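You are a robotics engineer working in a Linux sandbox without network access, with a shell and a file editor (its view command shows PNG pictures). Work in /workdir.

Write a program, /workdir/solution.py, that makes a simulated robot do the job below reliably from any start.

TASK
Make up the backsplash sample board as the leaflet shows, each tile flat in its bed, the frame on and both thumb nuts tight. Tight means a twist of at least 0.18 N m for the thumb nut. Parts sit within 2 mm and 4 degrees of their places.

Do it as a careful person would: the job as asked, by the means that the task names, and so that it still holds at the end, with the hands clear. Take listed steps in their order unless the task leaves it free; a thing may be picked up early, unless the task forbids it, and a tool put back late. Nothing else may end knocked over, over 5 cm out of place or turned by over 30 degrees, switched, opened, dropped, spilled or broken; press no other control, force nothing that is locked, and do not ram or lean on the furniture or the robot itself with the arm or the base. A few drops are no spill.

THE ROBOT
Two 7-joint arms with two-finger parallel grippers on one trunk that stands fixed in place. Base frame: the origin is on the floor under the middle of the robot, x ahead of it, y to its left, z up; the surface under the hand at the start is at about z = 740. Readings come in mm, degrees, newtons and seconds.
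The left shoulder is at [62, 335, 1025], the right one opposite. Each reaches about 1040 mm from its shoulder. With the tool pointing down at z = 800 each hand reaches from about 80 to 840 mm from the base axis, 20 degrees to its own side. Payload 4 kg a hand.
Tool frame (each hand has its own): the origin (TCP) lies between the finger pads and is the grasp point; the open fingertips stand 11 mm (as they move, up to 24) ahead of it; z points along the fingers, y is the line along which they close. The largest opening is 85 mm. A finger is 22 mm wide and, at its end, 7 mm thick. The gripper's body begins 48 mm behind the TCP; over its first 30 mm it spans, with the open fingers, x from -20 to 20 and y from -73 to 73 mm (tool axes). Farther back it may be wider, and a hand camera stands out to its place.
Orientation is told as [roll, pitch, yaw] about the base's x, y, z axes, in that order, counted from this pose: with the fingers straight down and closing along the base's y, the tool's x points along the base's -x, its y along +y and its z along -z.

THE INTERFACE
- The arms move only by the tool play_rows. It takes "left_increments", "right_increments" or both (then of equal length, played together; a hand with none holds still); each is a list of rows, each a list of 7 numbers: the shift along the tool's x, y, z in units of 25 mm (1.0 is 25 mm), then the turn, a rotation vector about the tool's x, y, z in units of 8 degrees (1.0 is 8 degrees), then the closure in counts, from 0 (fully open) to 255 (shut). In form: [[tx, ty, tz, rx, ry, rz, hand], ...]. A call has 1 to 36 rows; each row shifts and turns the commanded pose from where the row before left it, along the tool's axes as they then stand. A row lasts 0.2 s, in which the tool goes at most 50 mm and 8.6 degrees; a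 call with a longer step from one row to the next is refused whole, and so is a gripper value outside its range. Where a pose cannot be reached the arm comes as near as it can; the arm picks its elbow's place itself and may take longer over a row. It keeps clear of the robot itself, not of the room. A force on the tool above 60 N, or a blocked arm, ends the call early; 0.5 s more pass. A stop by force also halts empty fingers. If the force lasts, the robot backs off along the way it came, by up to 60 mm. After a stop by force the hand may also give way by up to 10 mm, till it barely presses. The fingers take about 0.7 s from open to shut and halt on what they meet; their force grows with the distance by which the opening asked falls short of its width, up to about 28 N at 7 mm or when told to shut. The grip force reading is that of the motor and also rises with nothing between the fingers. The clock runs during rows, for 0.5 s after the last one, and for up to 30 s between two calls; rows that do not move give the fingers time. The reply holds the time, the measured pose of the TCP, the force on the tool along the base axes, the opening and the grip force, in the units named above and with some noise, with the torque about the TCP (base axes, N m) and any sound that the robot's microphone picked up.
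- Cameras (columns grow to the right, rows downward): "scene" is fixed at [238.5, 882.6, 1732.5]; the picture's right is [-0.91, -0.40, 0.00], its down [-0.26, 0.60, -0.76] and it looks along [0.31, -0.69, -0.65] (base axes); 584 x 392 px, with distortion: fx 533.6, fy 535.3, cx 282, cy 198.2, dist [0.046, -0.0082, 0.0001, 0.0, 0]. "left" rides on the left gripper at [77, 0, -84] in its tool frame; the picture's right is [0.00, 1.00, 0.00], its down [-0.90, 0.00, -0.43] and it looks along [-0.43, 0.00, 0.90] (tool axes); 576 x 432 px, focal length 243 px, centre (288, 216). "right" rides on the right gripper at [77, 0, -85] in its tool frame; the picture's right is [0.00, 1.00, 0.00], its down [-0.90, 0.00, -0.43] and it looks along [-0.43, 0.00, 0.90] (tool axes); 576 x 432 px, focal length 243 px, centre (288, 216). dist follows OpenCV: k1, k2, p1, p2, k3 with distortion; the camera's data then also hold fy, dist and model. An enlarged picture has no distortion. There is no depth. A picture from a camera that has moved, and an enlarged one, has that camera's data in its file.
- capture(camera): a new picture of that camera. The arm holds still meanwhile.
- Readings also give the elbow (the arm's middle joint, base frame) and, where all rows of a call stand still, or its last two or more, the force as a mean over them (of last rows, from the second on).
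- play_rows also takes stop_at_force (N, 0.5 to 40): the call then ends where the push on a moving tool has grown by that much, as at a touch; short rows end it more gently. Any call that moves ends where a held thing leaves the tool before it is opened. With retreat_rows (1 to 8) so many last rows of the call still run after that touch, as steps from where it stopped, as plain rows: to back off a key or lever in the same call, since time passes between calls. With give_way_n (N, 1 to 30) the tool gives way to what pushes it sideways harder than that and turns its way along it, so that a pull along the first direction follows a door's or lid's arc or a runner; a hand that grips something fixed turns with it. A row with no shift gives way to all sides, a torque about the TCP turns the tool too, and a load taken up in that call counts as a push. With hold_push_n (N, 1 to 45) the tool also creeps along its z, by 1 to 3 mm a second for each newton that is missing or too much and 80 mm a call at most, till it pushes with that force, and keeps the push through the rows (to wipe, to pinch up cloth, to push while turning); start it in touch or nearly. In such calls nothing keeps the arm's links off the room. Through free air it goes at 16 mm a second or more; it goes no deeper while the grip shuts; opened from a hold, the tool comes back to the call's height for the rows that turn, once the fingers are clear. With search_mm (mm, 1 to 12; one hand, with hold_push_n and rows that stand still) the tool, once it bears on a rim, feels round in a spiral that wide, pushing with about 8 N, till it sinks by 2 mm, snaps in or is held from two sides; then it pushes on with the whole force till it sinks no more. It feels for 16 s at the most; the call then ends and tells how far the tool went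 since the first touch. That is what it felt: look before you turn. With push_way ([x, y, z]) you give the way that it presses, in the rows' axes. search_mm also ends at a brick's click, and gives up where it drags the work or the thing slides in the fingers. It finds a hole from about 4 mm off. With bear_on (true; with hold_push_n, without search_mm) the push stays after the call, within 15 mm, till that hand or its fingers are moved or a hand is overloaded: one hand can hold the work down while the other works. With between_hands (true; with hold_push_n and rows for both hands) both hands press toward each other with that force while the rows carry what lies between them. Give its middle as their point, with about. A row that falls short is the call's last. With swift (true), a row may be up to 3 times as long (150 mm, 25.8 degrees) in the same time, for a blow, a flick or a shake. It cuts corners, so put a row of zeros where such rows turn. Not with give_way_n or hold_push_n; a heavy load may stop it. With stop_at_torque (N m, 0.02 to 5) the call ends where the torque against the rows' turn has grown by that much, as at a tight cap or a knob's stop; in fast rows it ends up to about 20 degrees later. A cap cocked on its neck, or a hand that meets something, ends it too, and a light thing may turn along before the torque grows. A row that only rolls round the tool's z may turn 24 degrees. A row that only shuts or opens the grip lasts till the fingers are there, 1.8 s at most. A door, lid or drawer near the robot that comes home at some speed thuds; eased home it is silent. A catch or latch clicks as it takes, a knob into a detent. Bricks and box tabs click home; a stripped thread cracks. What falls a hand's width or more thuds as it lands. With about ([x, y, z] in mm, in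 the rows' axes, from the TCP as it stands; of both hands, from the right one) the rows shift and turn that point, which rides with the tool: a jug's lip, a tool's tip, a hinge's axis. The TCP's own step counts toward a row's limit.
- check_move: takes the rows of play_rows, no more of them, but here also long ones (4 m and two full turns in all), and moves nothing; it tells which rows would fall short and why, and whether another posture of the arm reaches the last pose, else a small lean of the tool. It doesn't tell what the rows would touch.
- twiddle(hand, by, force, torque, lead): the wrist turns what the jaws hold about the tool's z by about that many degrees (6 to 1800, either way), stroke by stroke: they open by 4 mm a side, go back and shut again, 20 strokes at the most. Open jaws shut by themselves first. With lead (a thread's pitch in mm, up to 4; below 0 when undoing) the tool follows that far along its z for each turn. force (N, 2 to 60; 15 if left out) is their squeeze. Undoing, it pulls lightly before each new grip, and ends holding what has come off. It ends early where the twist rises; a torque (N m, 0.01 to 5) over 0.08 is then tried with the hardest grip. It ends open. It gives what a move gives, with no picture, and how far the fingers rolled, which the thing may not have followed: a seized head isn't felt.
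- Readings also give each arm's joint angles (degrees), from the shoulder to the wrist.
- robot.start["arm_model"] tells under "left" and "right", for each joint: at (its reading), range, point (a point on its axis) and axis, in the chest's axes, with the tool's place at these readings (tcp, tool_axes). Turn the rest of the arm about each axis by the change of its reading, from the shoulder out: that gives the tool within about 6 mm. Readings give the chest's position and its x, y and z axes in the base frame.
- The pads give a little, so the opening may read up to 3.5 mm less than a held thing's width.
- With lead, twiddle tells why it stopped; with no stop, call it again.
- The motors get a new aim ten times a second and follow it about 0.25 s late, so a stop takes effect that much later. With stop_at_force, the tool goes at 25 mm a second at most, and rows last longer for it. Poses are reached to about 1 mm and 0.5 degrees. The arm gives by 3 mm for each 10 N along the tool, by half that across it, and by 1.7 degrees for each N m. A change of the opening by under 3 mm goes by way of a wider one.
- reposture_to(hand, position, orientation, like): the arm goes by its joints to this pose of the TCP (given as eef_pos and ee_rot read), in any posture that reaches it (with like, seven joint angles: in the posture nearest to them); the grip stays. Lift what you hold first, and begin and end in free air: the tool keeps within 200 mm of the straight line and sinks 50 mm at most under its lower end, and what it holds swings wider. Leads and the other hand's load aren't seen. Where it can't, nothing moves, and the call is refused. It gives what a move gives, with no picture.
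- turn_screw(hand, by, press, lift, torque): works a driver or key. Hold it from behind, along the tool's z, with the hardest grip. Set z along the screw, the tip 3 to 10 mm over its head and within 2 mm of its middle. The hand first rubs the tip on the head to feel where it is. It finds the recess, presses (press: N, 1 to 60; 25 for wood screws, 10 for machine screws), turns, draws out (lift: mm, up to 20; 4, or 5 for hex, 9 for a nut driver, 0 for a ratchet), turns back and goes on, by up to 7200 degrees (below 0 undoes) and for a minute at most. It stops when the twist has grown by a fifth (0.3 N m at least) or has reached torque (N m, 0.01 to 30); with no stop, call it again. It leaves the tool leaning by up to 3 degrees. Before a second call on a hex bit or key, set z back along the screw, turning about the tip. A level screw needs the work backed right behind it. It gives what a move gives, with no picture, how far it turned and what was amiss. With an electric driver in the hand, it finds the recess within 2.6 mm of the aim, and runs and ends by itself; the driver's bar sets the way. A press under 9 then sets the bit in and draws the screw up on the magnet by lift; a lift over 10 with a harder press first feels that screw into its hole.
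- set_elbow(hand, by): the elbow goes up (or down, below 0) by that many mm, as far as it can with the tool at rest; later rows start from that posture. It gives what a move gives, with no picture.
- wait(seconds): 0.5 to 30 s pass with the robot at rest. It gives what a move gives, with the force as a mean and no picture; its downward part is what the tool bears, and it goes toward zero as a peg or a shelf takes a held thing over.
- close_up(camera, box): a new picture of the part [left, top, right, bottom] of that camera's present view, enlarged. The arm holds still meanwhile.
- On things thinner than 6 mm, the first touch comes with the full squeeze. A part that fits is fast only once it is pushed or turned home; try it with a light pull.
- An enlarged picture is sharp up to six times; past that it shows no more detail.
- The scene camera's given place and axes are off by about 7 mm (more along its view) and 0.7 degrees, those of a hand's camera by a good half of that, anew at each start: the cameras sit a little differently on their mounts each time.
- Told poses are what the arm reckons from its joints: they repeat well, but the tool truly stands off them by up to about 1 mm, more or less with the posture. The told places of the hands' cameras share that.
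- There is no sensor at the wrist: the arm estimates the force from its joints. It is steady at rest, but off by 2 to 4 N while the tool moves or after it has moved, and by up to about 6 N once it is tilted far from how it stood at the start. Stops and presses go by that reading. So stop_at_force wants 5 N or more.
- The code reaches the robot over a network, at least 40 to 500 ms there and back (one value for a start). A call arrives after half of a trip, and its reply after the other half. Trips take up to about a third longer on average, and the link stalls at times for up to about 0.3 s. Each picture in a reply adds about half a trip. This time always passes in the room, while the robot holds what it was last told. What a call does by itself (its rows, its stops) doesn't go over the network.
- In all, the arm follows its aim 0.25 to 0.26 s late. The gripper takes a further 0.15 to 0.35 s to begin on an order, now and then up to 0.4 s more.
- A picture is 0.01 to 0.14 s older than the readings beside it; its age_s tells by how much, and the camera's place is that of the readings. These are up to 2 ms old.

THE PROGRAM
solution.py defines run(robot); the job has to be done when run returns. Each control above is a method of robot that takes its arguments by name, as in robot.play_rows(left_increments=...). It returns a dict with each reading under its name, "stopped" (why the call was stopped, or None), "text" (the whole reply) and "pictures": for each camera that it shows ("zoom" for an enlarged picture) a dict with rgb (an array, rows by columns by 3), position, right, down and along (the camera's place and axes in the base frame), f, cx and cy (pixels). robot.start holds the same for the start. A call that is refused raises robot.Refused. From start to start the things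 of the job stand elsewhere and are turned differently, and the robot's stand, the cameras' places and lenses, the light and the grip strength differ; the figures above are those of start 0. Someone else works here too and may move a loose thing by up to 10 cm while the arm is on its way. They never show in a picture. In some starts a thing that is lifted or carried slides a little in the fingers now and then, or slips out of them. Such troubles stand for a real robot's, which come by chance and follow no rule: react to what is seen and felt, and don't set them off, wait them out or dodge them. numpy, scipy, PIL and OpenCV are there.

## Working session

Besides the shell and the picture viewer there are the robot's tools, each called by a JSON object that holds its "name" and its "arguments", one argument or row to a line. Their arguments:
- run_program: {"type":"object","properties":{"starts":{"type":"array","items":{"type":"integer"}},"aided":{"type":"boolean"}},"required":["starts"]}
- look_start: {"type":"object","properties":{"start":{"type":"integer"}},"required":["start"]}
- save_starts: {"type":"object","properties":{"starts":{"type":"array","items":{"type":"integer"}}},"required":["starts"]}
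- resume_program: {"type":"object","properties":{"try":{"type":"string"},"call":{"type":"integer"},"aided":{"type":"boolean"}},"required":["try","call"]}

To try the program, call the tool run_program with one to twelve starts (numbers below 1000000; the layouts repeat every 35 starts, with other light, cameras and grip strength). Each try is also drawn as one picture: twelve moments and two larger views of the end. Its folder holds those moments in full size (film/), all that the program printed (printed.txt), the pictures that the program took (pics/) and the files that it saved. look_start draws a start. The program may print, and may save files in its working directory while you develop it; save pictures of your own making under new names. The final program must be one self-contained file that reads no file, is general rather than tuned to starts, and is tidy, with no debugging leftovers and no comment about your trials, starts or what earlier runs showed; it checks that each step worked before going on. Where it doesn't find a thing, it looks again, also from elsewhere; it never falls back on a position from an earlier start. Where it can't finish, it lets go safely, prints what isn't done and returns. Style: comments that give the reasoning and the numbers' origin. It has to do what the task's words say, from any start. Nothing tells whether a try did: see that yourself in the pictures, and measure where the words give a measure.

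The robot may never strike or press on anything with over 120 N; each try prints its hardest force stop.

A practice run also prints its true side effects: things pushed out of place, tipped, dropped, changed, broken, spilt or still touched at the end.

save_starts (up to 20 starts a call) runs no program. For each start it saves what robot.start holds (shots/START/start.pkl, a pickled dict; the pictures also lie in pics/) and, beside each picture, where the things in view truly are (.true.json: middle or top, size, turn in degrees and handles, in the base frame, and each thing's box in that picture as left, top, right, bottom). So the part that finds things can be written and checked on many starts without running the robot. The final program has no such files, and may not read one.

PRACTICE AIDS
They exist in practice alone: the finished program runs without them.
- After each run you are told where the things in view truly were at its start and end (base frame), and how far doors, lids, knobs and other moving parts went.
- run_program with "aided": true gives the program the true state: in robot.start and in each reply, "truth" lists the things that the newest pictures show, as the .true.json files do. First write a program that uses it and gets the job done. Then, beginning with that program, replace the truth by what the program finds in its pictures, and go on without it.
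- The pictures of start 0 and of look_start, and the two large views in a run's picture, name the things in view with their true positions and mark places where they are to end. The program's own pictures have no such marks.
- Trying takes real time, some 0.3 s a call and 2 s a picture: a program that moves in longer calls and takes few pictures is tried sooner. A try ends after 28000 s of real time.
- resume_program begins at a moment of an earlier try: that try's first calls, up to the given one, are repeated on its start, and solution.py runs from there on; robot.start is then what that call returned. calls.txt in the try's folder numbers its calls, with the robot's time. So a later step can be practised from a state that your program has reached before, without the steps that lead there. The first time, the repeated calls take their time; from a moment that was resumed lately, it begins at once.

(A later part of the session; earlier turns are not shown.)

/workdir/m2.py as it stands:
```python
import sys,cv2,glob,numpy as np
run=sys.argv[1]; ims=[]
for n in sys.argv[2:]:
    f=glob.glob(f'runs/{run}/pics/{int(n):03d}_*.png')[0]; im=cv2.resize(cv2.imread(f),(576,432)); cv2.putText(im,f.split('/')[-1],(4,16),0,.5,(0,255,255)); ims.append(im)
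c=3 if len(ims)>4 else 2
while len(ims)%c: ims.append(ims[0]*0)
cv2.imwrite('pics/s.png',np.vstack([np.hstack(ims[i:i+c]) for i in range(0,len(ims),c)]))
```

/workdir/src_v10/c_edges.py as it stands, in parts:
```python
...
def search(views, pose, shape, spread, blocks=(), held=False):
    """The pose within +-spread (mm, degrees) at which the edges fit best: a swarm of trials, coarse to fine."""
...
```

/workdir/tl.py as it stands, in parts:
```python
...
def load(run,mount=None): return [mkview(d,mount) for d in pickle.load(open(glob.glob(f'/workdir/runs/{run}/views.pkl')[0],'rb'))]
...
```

```bash
cd /workdir && python3 m2.py 029_start165 279 289 292 293 305 306 342 377 514; ls runs/029_start165/pics/*.png | xargs -n1 basename | sed 's/_.*//' | sort -n | awk '$1>300 && $1<780' | tr '\n' ' '; python3 - <<'E'
import json,glob,numpy as np
L=sorted((int(f.split('/')[-1].split('_')[0]),f) for f in glob.glob('runs/029_start165/pics/*.json'))
for n,f in L:
    j=json.load(open(f))
    if 514<n<800 and j['position'][2]<1000: print(n,np.round(j['position']).astype(int).tolist(),int(j['f']),end='; ')
E
```

```text
305 306 320 322 323 326 328 330 334 336 342 354 356 357 359 361 366 369 371 377 388 390 391 394 396 402 404 407 410 425 427 428 430 432 437 441 443 446 457 459 461 463 465 470 472 474 481 494 496 497 499 501 507 509 511 514 523 525 526 530 532 535 539 541 546 560 562 563 565 567 572 574 577 581 585 587 588 590 592 594 598 600 607 618 620 621 623 625 629 631 633 636 637 650 657 659 660 672 673 685 693 695 696 708 709 720 731 733 734 751 752 764 772 775 776 546 [680, -103, 900] 747; 581 [699, 74, 899] 753; 607 [665, -42, 898] 770; 636 [663, -36, 920] 242; 637 [663, -36, 920] 831; 650 [546, -327, 894] 1058; 657 [699, -82, 884] 925; 659 [675, -93, 880] 242; 660 [675,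 -93, 880] 907; 672 [676, -90, 918] 242; 673 [676, -90, 918] 1114; 685 [644, -421, 890] 605; 693 [716, -148, 905] 531; 695 [692, -158, 883] 242; 696 [692, -158, 883] 537; 708 [692, -158, 917] 242; 709 [692, -158, 917] 646; 720 [587, -275, 890] 1035; 731 [627, 122, 884] 925; 733 [601, 121, 881] 242; 734 [601, 121, 881] 903; 751 [598, 119, 920] 242; 752 [598, 119, 920] 1126; 764 [593, -238, 889] 605; 772 [642, 52, 883] 533; 775 [615, 53, 880] 242; 776 [615, 53, 880] 531; 793 [615, 50, 919] 242; 794 [615, 50, 919] 642; 
```

View /workdir/pics/s.png

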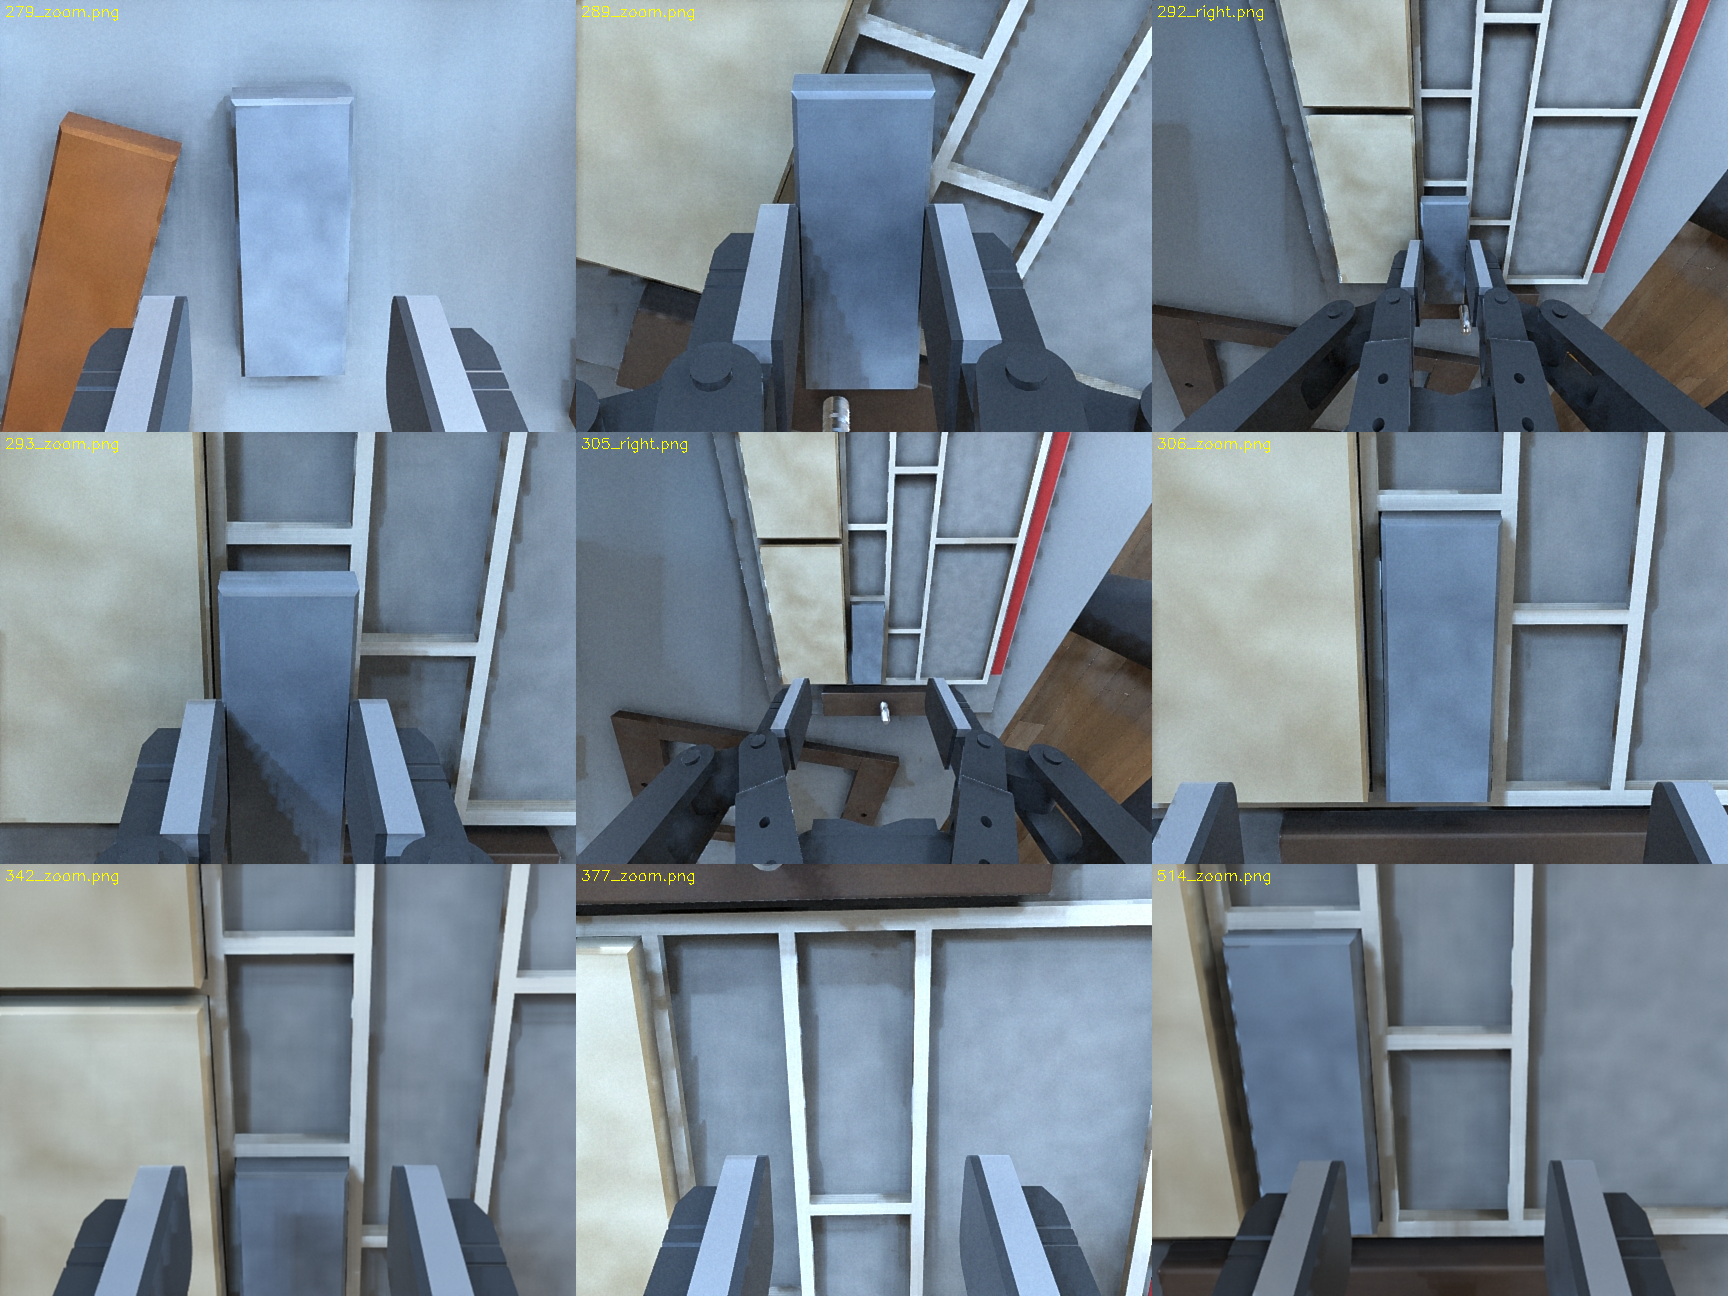

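```bash
cd /workdir && sed -n 200,311p src/a_core.py; ls runs/029_start165; sed -n 262,300p runs/029_start165/calls.txt | awk '{printf "%s %s %s; ",$1,$2,$4}'; cat mkresume.py | head -30; cat src/dev.py
```

```text
        """The height of the fingertips."""
        return self.pose([0, 0, tip_reach(self.opening)])[2]

    @staticmethod
    def waypoints(start, goal, step, turn=8.0, ease=True):
        """Poses along a straight way, at most step and turn apart; the yaw never passes the wrist's stop."""
        (yaw0, lean0), (yaw1, lean1) = yaw_and_lean(start.R), yaw_and_lean(goal.R)
        if abs(yaw1 - yaw0) > 300:
            yaw1 = yaw0 + wrap(yaw1 - yaw0)
        rows = max(np.linalg.norm(goal.p - start.p) / step, (abs(yaw1 - yaw0) + np.linalg.norm(lean1 - lean0)) / turn)
        pace = np.ones(max(1, int(np.ceil(rows))))
        if ease and rows > 1:
            # Two short rows at each end; together they stand for more than the one that they replace.
            pace = np.r_[0.35, 0.7, pace[1:], 0.7, 0.35]
        return [Pose(start.p + s * (goal.p - start.p), tool_axes(yaw0 + s * (yaw1 - yaw0), lean0 + s * (lean1 - lean0)))
                for s in np.cumsum(pace) / pace.sum()]

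    def play(self, poses, **options):
        """Run through these poses, a row each. Returns why the robot stopped, if it did."""
        for first in range(0, len(poses), MOST_ROWS):
            way = [self.aim] + poses[first:first + MOST_ROWS]
            steps = [a.offset_to(b) for a, b in zip(way, way[1:])]
            rows = [np.r_[q[:3] / ROW_SHIFT, q[3:] / ROW_TURN].tolist() + [self.closure] for q in steps]
            self.reading = self.robot.play_rows(**{self.name + "_increments": rows}, **options)
            self.aim = way[-1]
            if self.reading["stopped"]:
                # The robot leaves its commanded pose on the rows' line, as far along as the tool got.
                now = self.pose
                line = [a.nudged(q * s) for a, q in zip(way, steps) for s in np.linspace(0, 1, 11)]
                nearest = min(line, key=lambda pose: np.linalg.norm(pose.offset_to(now)))
                self.aim = nearest if np.linalg.norm(nearest.offset_to(now)) < 2 else now
                return self.reading["stopped"]
        return None

    def follow(self, poses):
        stopped = self.play(poses)
        if stopped:
            raise Trouble(f"the {self.name} arm {stopped}")

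    def drawn_in(self, pose):
        """The pose, shifted towards the shoulder if the straight arm would fall short of it."""
        wrist = pose([0, 0, -WRIST]) - self.shoulder
        out = at_height(wrist, 0)
        return pose.shifted(-unit(out) * max(0.0, np.linalg.norm(out) - np.sqrt(ARM ** 2 - wrist[2] ** 2)))

    def go(self, *goals, step=45.0, turn=8.0):
        """Move through free air by straight ways, a little under the 50 mm and 8.6 degrees that a row may take."""
        goals = tuple(self.drawn_in(goal) for goal in goals)
        for _ in range(3):
            self.follow([pose for a, b in zip((self.aim,) + goals, goals) for pose in self.waypoints(a, b, step, turn)])
            if np.abs(self.aim.offset_to(self.pose)).max() < 1.6:
                return
            # Joint friction accounts for less than that, so the commanded pose was not where it was thought to be.
            self.aim, goals = self.pose, goals[-1:]
        if np.abs(goals[-1].offset_to(self.pose)).max() > 4:
            raise Trouble(f"the {self.name} arm cannot reach its goal")

    def settle(self, goal, within=0.3, tries=4):
        """Joint friction leaves the tool some 0.5 mm short, so the aim is led on by part of what is missing.

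        A lean of some tenths of a degree is left alone: a wrist joint that breaks free throws the tool by a millimetre.
        """
        for attempt in range(tries):
            miss = self.pose.offset_to(goal) * [1, 1, 1, 0, 0, 1]
            if np.abs(miss * [1, 1, 0.4, 0, 0, 0.8]).max() <= within * (1 + 0.15 * attempt):
                break
            self.play([self.aim.nudged(0.65 * miss)])

    def feel(self, lowest, expected=-np.inf, step=2.0, along=UP):
        """Go down gently till the tool bears on something, at most to the TCP height lowest. Tells whether it bears.

        The force reading wanders by up to 4 N, so the stop is set at 6, and one above the expected height counts only
        when it repeats.
        """
        last, end = np.inf, self.aim.shifted(along * (lowest - self.aim.p[2]) / along[2])
        while self.play(self.waypoints(self.aim, end, step, ease=False), stop_at_force=6):
            height = self.pose.p[2]
            if height < expected or height > last - 0.7:
                return True
            last = height
        # An outstretched arm is so soft that the force may stay under the stop, but the tool then hangs back.
        return self.pose.p[2] > lowest + 3

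    def level(self):
        """The fingertips rest on the table: heights count from here on. What the camera sees stays where it is."""
        if self.tips > TABLE + 1.2:
            # After a stop the hand may give way by some millimetres, so an early touch is repeated without a stop.
            self.play([self.aim.at(self.pose.p[2] - self.tips + TABLE)] * 2)
        error = self.tips - TABLE
        self.excess += error
        self.aim = self.aim.raised(-error)
        self.mount = self.mount.shifted([0, 0, -error])

    def grip(self, closure):
        self.closure = closure
        self.play([self.aim])

    def unroll(self):
        """Roll the last joint back if it is within 50 degrees of its stop at 175, as it may be after turning a nut."""
        angle = self.reading[self.name + "_joint angles"][-1]
        if abs(angle) > 125:
            self.follow([self.aim.turned(-self.side * angle * share) for share in np.linspace(0, 1, 24)[1:]])

    def unwind(self, pose):
        """Go by the joints to an elbow-up posture whose last joint is mid-range at yaw 180."""
        bearing = azimuth(pose.p - self.shoulder)
        like = [-self.side * bearing, 30, 0, 75, 0, 75, self.side * (180 + bearing - yaw_and_lean(pose.R)[0])]
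        turn = Rotation.from_matrix(pose.R @ TOOL_DOWN).as_euler("xyz", degrees=True)
        self.reading = self.robot.reposture_to(hand=self.name, position=pose.p.tolist(), orientation=turn.tolist(),
                                               like=[float(v) for v in like])
        self.aim = self.pose

calls.txt
film
film.png
pics
printed.txt
solution.py
262 528.6 play_rows; 263 530.0 play_rows; 264 530.3 capture; 265 530.7 close_up; 266 534.1 play_rows; 267 536.8 play_rows; 268 537.8 play_rows; 269 539.9 play_rows; 270 542.7 play_rows; 271 543.6 play_rows; 272 544.9 play_rows; 273 546.9 play_rows; 274 547.8 play_rows; 275 552.0 play_rows; 276 555.4 reposture_to; 277 559.3 play_rows; 278 559.5 close_up; 279 562.8 play_rows; 280 563.1 close_up; 281 563.5 capture; 282 575.4 play_rows; 283 575.6 close_up; 284 578.5 play_rows; 285 578.8 close_up; 286 582.4 play_rows; 287 582.6 close_up; 288 586.0 play_rows; 289 589.7 reposture_to; 290 593.9 play_rows; 291 594.2 close_up; 292 597.0 play_rows; 293 597.3 close_up; 294 606.7 play_rows; 295 610.5 reposture_to; 296 614.7 play_rows; 297 617.2 play_rows; 298 617.4 close_up; 299 619.6 play_rows; 300 620.5 play_rows; # writes /tmp/x.py: dev add-on that resumes RUN at CALL with the board, the done steps and the mounts as they were
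from tl import *
run,call=sys.argv[1],int(sys.argv[2]); V=loadpk(run); s=int(run.split('start')[1])
last=[v for v in V if v.d['call']<=call][-1]
M={v.d['hand']:MOUNT.offset_to(v.tool.inverse()@v.camera).tolist() for v in V}
F={v.d['hand']:v.f for v in V if v.f<300}
open('/tmp/x.py','w').write(f'''
MOST_TROUBLES = 6
_init = Job.__init__
def init(self, robot):
    s = dict(robot.start); s['arm_model'] = {{n: dict(point=[None, [62, 335 * k, 0]]) for n, k in (('left', 1), ('right', -1))}}
    s['pictures'] = {{n: dict(f=f) for n, f in {F}.items()}}; robot.start = s
    _init(self, robot); self.done = STEPS[:{len(last.d['done'])}]
    self.layout.board = Thing('board', Pose({last.d['board'][0].tolist()}, {last.d['board'][1].tolist()}))
    for h in self.hands: h.mount = MOUNT.nudged(np.array({M}[h.name]))
    top = np.zeros(CELLS, bool); top[37:200, 200:660] = True; self.layout.add_table(top)
Job.__init__ = init
''')


# ======== development only: logging wrappers
import pickle, time, traceback, functools
LOG = open('log.txt', 'w')
np.set_printoptions(suppress=True, linewidth=220)
DEV = dict(t=0, call=0, n=0, job=None, truth=None, ctx=[], views=[])
def log(*a): print(f"[{DEV['call']} {DEV['t']:.0f}s]" + ' ' * len(DEV['ctx']), *a, file=LOG, flush=True)
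def P(p): return f'{np.round(p.p,1).tolist()} y{p.yaw:.1f} t{p.tilt:.1f}'
def show(x):
    if isinstance(x, Hand): return x.name
    if isinstance(x, Thing): return f'{x.kind}@{np.round(x.pose.p).astype(int).tolist()}/{x.pose.yaw:.0f}'
    if isinstance(x, Pose): return P(x)
    if isinstance(x, View): return f'v{x.n}'
    if isinstance(x, Block): return 'b'
    if isinstance(x, np.ndarray): return str(np.round(x, 1).tolist())
    if isinstance(x, (list, tuple)): return '[' + ','.join(show(v) for v in x[:4]) + ('..' if len(x) > 4 else '') + ']'
    if isinstance(x, float): return f'{x:.2f}'
    return str(x)
class Spy:
    def __init__(s, r): s.r = r; s.Refused = r.Refused; s.start = r.start
    def __getattr__(s, k):
        def f(**kw):
            out = getattr(s.r, k)(**kw); DEV['call'] += 1; DEV['t'] = out.get('time', DEV['t'])
            if 'truth' in out and k in ('capture', 'close_up'): DEV['truth'] = out['truth']
            if k in ('capture', 'close_up'): DEV['campos'] = list(out['pictures'].values())[0]['position']
            extra = [l for l in out['text'].split('\n') if not l.startswith(('left_', 'right_', 'chest', 'time', 'stopped in', 'left joints', 'right joints'))] if k in ('play_rows', 'twiddle') else []
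            if k == 'twiddle' or extra or (out.get('stopped') and 'changed by as much' not in out['stopped']):
                h = DEV['job'].working; n = h.name if h else 'left'
                log('!', k, out[n + '_eef_pos'], out[n + '_opening'], (out.get('stopped') or '')[:150], ' | '.join(extra)[:250])
            return out
        return f
def trace(cls, name, after=None):
    f = getattr(cls, name)
    def g(*a, **k):
        if after is None: log('>', name, *[show(x) for x in a[1:]])
        DEV['ctx'].append(name)
        try: r = f(*a, **k)
        except Trouble as t:
            if not hasattr(t, 'said'): t.said = 1; log('TROUBLE', t)
            raise
        finally: DEV['ctx'].pop()
        if after: after(r, *a)
        return r
    setattr(cls, name, g)
for n in 'survey pick transfer slide pull_board lay_tile check_tile put_frame check_frame put_nut check_nut screw let_go skim rub turn_over'.split(): trace(Job, n)
trace(Job, 'survey', lambda r, j: log('found', show(j.board), *[show(p) for p in j.layout.parts]))
trace(Job, 'calibrate', lambda r, j, h: log('mount', h.name, np.round(MOUNT.offset_to(h.mount), 2), P(j.board.pose)))
trace(Job, 'press', lambda r, j, h, *a: log('press', round(r - 764, 2)))
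trace(Job, 'pick', lambda r, j, h, p, *a: log('picked ground', round(h.excess, 2), 'o', h.opening, 'held', np.round(h.held.p, 2), 'j', h.reading[h.name + '_joint angles']))
trace(Hand, "settle", lambda r, h, goal, *a: a and a[0] < .3 and log("settled", np.round(goal.offset_to(h.pose), 2)))
trace(Job, "seek", lambda r, j, lost, *a: log("seek", show(lost), "->", r and P(r.pose), [(t["centre"], t["yaw"], t["tilt"]) for t in DEV["truth"] or [] if gap_xy(t["centre"], lost.pose.p) < 90 and t["size"][0] == lost.size[0]]))
trace(Hand, 'feel', lambda r, h, lowest, *a: DEV['ctx'][-1] in ('put_frame', 'put_nut', 'slide', 'pull_board', 'transfer', 'turn_over', 'skim') and log('feel', r, round(h.pose.p[2] - lowest, 1)))
_look = Hand.look
def look(h, *a):
    v = _look(h, *a); v.n = DEV['n']; DEV['n'] += 1; j = DEV['job']; T = lambda p: p and (p.p, p.R)
    d = dict(tag='/'.join(DEV['ctx']), hand=h.name, rgb=v.rgb, f=v.f, centre=v.centre, tool=T(v.tool), camera=T(v.camera), opening=v.opening, truth=DEV['truth'],
             board=T(j.board and j.board.pose), done=list(j.done), load=h.load and h.load.kind, held=T(h.held), gripped=T(h.gripped), call=DEV['call'], told=v.tool.inverse()(DEV['campos']))
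    d['rgb'] = cv2.imencode('.png', d['rgb'])[1]
    pickle.dump(d, open('views.pk', 'ab'))
    return v
Hand.look = look
_locate = locate
def locate(views, pose, shape, spread, blocks=(), held=False):
    f = _locate(views, pose, shape, spread, blocks, held)
    name = [k for k, s in {**SHAPES, 'upturned': UPTURNED_NUT}.items() if s.halves is shape.halves] or ['board']
    if not {'calibrate', 'seek', 'lean', 'measure_load'} & set(DEV['ctx']):
        log('fit', name[0], 'H' if held else '', show(views), spread[0], np.round(pose.offset_to(f.pose), 2), f's{f.support:.2f} n{f.count}')
    return f
def note_truth(r, j, step):
    if DEV['truth']:
        h = j.home(step).p; t = min([t for t in DEV['truth'] if 'board' not in t['name'] and ('frame' in t['name']) == (step[0] == 'frame')], key=lambda t: gap_xy(t['centre'], h))
        log('TRUTH', step, t['foot_top_z'], t['tilt'], np.round(np.array(t['centre'][:2]) - h[:2], 1))
for n in ('check_tile', 'check_frame', 'check_nut'): trace(Job, n, note_truth)
trace(Job, 'measure_load', lambda r, j, h, v: log('load', show(v), h.load.kind, np.round(h.gripped.offset_to(h.held), 2)))
import random
INJECT = 0
_carry, _follow = Job.carry, Hand.follow
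def carry(j, h, place):
    DEV['inject'] = random.random() < INJECT and 'let_go' not in DEV['ctx']; DEV['carrying'] = 1
    try: _carry(j, h, place)
    finally: DEV['inject'] = False
def follow(h, poses):
    if DEV.get('inject') and len(poses) > 8:
        DEV['inject'] = False; k = random.randrange(1, len(poses) - 3); way = [h.aim] + poses[:k + 3][-36:]
        rows = [np.r_[q[:3] / 25, q[3:] / 8].tolist() + [255] for q in (a.offset_to(b) for a, b in zip(way, way[1:]))]
        for r in rows[-4:]: r[6] = counts(h.opening + 6)
        h.reading = h.robot.play_rows(**{h.name + '_increments': rows}); h.aim = way[-1]; h.grip(255)
        log('INJECT drop', h.load.kind, P(h.pose @ h.held)); raise Trouble('injected drop')
    _follow(h, poses)
Job.carry, Hand.follow = carry, follow
def run(robot):
    DEV['job'] = job = Job(Spy(robot)); t0 = time.process_time()
    try: job.run()
    except Exception: log(traceback.format_exc()); print('CRASH', traceback.format_exc()[-400:])
    log('END cpu', round(time.process_time() - t0))
_lean = locate_leaning
def locate_leaning(views, thing, reach):
    DEV['ctx'].append('lean'); f = _lean(views, thing, reach); DEV['ctx'].pop()
    log('lean', show(views), show(thing), P(f.pose), f's{f.support:.2f} n{f.count}'); return f
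```

```bash
cd /workdir && python3 - <<'E'
import glob,re,numpy as np
allv=[]
for d in sorted(glob.glob('runs/02[2-4]_start*')):
    try: L=open(d+'/log.txt').read().split('\n')
    except: continue
    out={'left':[],'right':[]};h=None
    for l in L:
        m=re.search(r'> pick (\w+)',l)
        if m: h=m.group(1)
        m=re.search(r'picked ground (\S+)',l)
        if m: out[h].append(float(m.group(1)))
    allv+=out['left']+out['right']
    print(d[5:],*[' '.join(f'{v:.1f}' for v in out[k][:16])+' |' for k in out])
print(np.percentile(allv,[0,1,5,25,50,75,95,99,100]))
P=[float(x) for d in glob.glob('runs/02[23]_start*') for x in re.findall(r'press (\S+)\n',open(d+'/log.txt').read())]
print(np.histogram(P,np.arange(-8,8,.5)))
E
```

```text
022_start13 0.1 -0.2 -0.1 -0.1 0.1 | 2.3 2.1 2.1 1.7 1.8 2.3 2.4 1.7 2.4 2.5 2.6 |
022_start14 -0.1 0.2 0.3 0.4 0.1 0.1 0.2 0.3 | -0.5 -0.7 -0.8 -0.5 -0.6 -0.9 -0.6 -1.0 -0.7 |
022_start16 -0.1 0.1 -0.1 | 0.1 -0.2 0.3 0.1 0.0 0.1 0.1 0.0 -0.2 -0.0 0.1 |
022_start17 -0.2 -0.2 -0.2 -0.2 -0.1 -0.1 -0.3 0.0 -0.3 -0.1 0.0 -0.1 | -0.1 -0.2 -0.2 -0.2 -0.2 -0.3 -0.3 |
022_start18 0.0 0.1 0.1 0.1 -0.0 -0.0 | -0.3 -0.3 -0.4 -0.1 -0.2 -0.3 -0.3 -0.1 -0.2 -0.3 -0.1 -0.2 -0.4 -0.4 |
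022_start23 0.0 0.1 0.1 0.4 | -0.1 -0.0 0.0 0.0 0.3 -0.1 0.1 0.0 0.1 0.1 -0.1 |
022_start24 -0.8 -0.9 -0.9 -0.7 -0.8 | 0.1 -0.0 -0.1 -0.0 -0.1 -0.2 0.1 0.2 -0.1 -0.3 -0.0 |
022_start25 -0.0 -0.2 -0.4 -0.2 -0.3 -0.1 | -0.1 0.0 -0.0 -0.1 -0.1 -0.1 0.1 -0.2 -0.4 -0.1 -0.2 -0.1 0.1 |
022_start28 0.1 0.3 0.3 | 0.3 0.0 0.1 0.1 0.1 0.3 0.2 0.4 0.2 0.3 0.1 0.2 0.2 |
022_start29 -1.1 -1.5 -1.4 -1.0 -1.3 -1.6 -0.9 -1.2 | -0.2 -0.5 -0.4 -0.3 -0.3 -0.4 -0.5 -0.4 -0.5 -0.1 |
022_start30 -0.3 -0.2 -0.1 0.1 | -0.1 -0.2 -0.3 -0.3 -0.2 -0.1 -0.1 -0.1 -0.2 -0.1 -0.2 -0.1 0.1 |
022_start32 -0.1 -0.1 -0.2 -0.2 0.0 -0.3 -0.3 -0.2 0.0 -0.2 -0.1 -0.2 -0.2 -0.1 -0.0 | 0.3 0.1 0.1 0.5 0.1 0.3 0.3 |
023_start33 -0.0 -0.2 -0.1 -0.1 -0.3 | -0.4 -0.3 -0.2 -0.2 -0.1 |
023_start35 -0.1 -0.3 -0.3 -0.3 -0.3 -0.3 -0.3 -0.3 -0.3 -0.3 -0.3 -0.3 -0.3 -0.3 -0.3 -0.1 | -0.1 -0.1 0.0 -0.1 -0.1 -0.0 -0.1 -0.1 0.2 0.0 -0.1 |
023_start36 0.0 0.1 -0.0 | -0.2 -0.6 -0.5 -0.2 -0.4 -0.4 -0.3 -0.1 -0.3 -0.3 -0.4 -0.2 |
023_start37 0.3 -0.0 0.3 0.2 0.2 | -0.2 -0.2 -0.3 -0.3 -0.1 -0.3 -0.0 -0.1 -0.3 -0.4 -0.2 -0.1 |
023_start38 -0.1 -0.4 -0.1 0.0 -0.2 -0.1 -0.0 -0.4 -0.3 -0.2 -0.1 | 0.2 0.1 -0.1 0.1 -0.1 0.1 0.3 0.2 0.3 0.1 |
023_start39 -0.2 0.0 0.0 0.0 -0.0 | 0.3 0.2 0.1 0.6 0.3 0.5 0.4 0.4 0.3 0.3 |
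023_start40 -0.4 -0.5 -0.1 -0.3 | -0.3 -0.1 0.1 3.8 -0.0 -0.1 -0.2 -0.1 -0.2 -0.4 |
023_start41 -0.2 -0.2 -0.1 | -0.1 -0.2 0.2 -0.1 0.3 0.2 0.1 0.2 -0.1 0.1 -0.3 -0.1 0.4 |
023_start42 -0.4 -0.2 -0.4 -0.2 -0.4 | -0.2 -0.1 -0.4 -0.3 -0.3 -0.3 0.1 -0.2 -0.2 -0.2 -0.5 -0.2 |
023_start43 -0.6 -0.5 -0.7 -0.3 -0.2 -0.5 -0.5 -0.5 0.4 -0.4 -0.3 -0.6 -0.5 -0.2 -0.2 | 3.8 0.2 0.1 -0.1 0.0 |
023_start63 0.1 0.2 0.1 | 0.5 0.2 0.4 0.4 0.2 0.4 0.3 0.3 0.2 0.4 0.6 0.5 |
023_start67 0.1 0.2 0.3 0.4 0.2 0.2 0.4 0.5 0.2 0.2 0.3 0.4 0.5 | 0.1 0.0 -0.0 0.1 0.2 -0.1 0.1 |
024_start33 0.0 -0.3 -0.2 -0.3 -0.0 -0.2 -0.2 -0.0 0.0 | -0.2 -0.1 0.0 -0.1 -0.3 -0.4 -0.6 -0.6 |
024_start35 -0.1 -0.2 -0.2 -0.5 | -0.1 -0.1 0.1 0.0 -0.1 -0.1 -0.1 -0.1 -0.2 -0.2 -0.3 -0.1 |
024_start44 0.5 0.5 0.2 0.2 0.3 0.5 | -0.3 -0.5 -0.6 -0.4 -0.3 -0.5 -0.4 -0.3 -0.6 -0.6 -0.7 |
024_start45 -0.2 -0.3 -0.2 -0.1 -0.1 -0.1 -0.1 -0.0 -0.1 | 0.0 0.1 -0.1 0.2 -0.0 -0.2 -0.1 -0.1 0.2 -0.3 |
024_start46 0.6 0.5 0.8 0.7 0.6 0.2 0.6 0.5 0.8 | -1.0 -1.0 -1.1 -1.1 -0.9 -0.9 -0.9 -1.0 -1.2 -1.2 |
024_start47 -0.1 -0.2 -0.2 -0.0 | 0.3 -0.0 0.3 0.4 |
024_start50 -0.4 -0.7 -0.6 -0.3 -0.5 -0.4 -0.2 -0.3 | 0.3 0.0 0.1 0.0 0.1 0.1 0.2 0.2 0.2 0.1 |
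024_start54 0.1 0.2 0.3 0.2 0.1 0.1 0.1 0.1 | -0.6 -0.5 -0.3 -0.2 -0.4 -0.4 -0.3 -0.3 -0.4 -0.6 |
024_start55 -0.2 -0.3 -0.2 -0.2 -0.3 -0.1 -0.2 0.0 -0.4 -0.2 -0.4 -0.4 -0.1 -0.1 | 0.0 -0.3 -0.3 -0.1 0.0 -0.3 -0.4 |
024_start57 -0.2 0.0 | 0.7 0.6 0.4 0.3 0.6 0.5 0.5 0.6 0.7 0.8 0.6 0.7 0.8 0.7 |
024_start61 0.0 0.0 0.2 | -0.1 -0.1 0.0 0.0 0.0 -0.1 -0.1 0.2 0.0 -0.3 -0.4 -0.0 |
024_start62 -0.0 0.0 0.1 -0.2 -0.1 0.0 0.1 -0.1 -0.1 -0.1 -0.0 -0.0 -0.0 | 0.4 0.2 0.5 0.4 0.6 |
[-1.59   -1.1632 -0.626  -0.27   -0.07    0.12    0.5515  2.33    3.83  ]
(array([  3,   0,   1,   0,   0,   0,   0,   3,   0,   0,   0,   0,   0,
         1, 123, 332,  30,   2,   0,   8,   3,   0,  15,   4,   1,   0,
         0,   0,   0,   0,   0]), array([-8. , -7.5, -7. , -6.5, -6. , -5.5, -5. , -4.5, -4. , -3.5, -3. ,
       -2.5, -2. , -1.5, -1. , -0.5,  0. ,  0.5,  1. ,  1.5,  2. ,  2.5,
        3. ,  3.5,  4. ,  4.5,  5. ,  5.5,  6. ,  6.5,  7. ,  7.5]))
```

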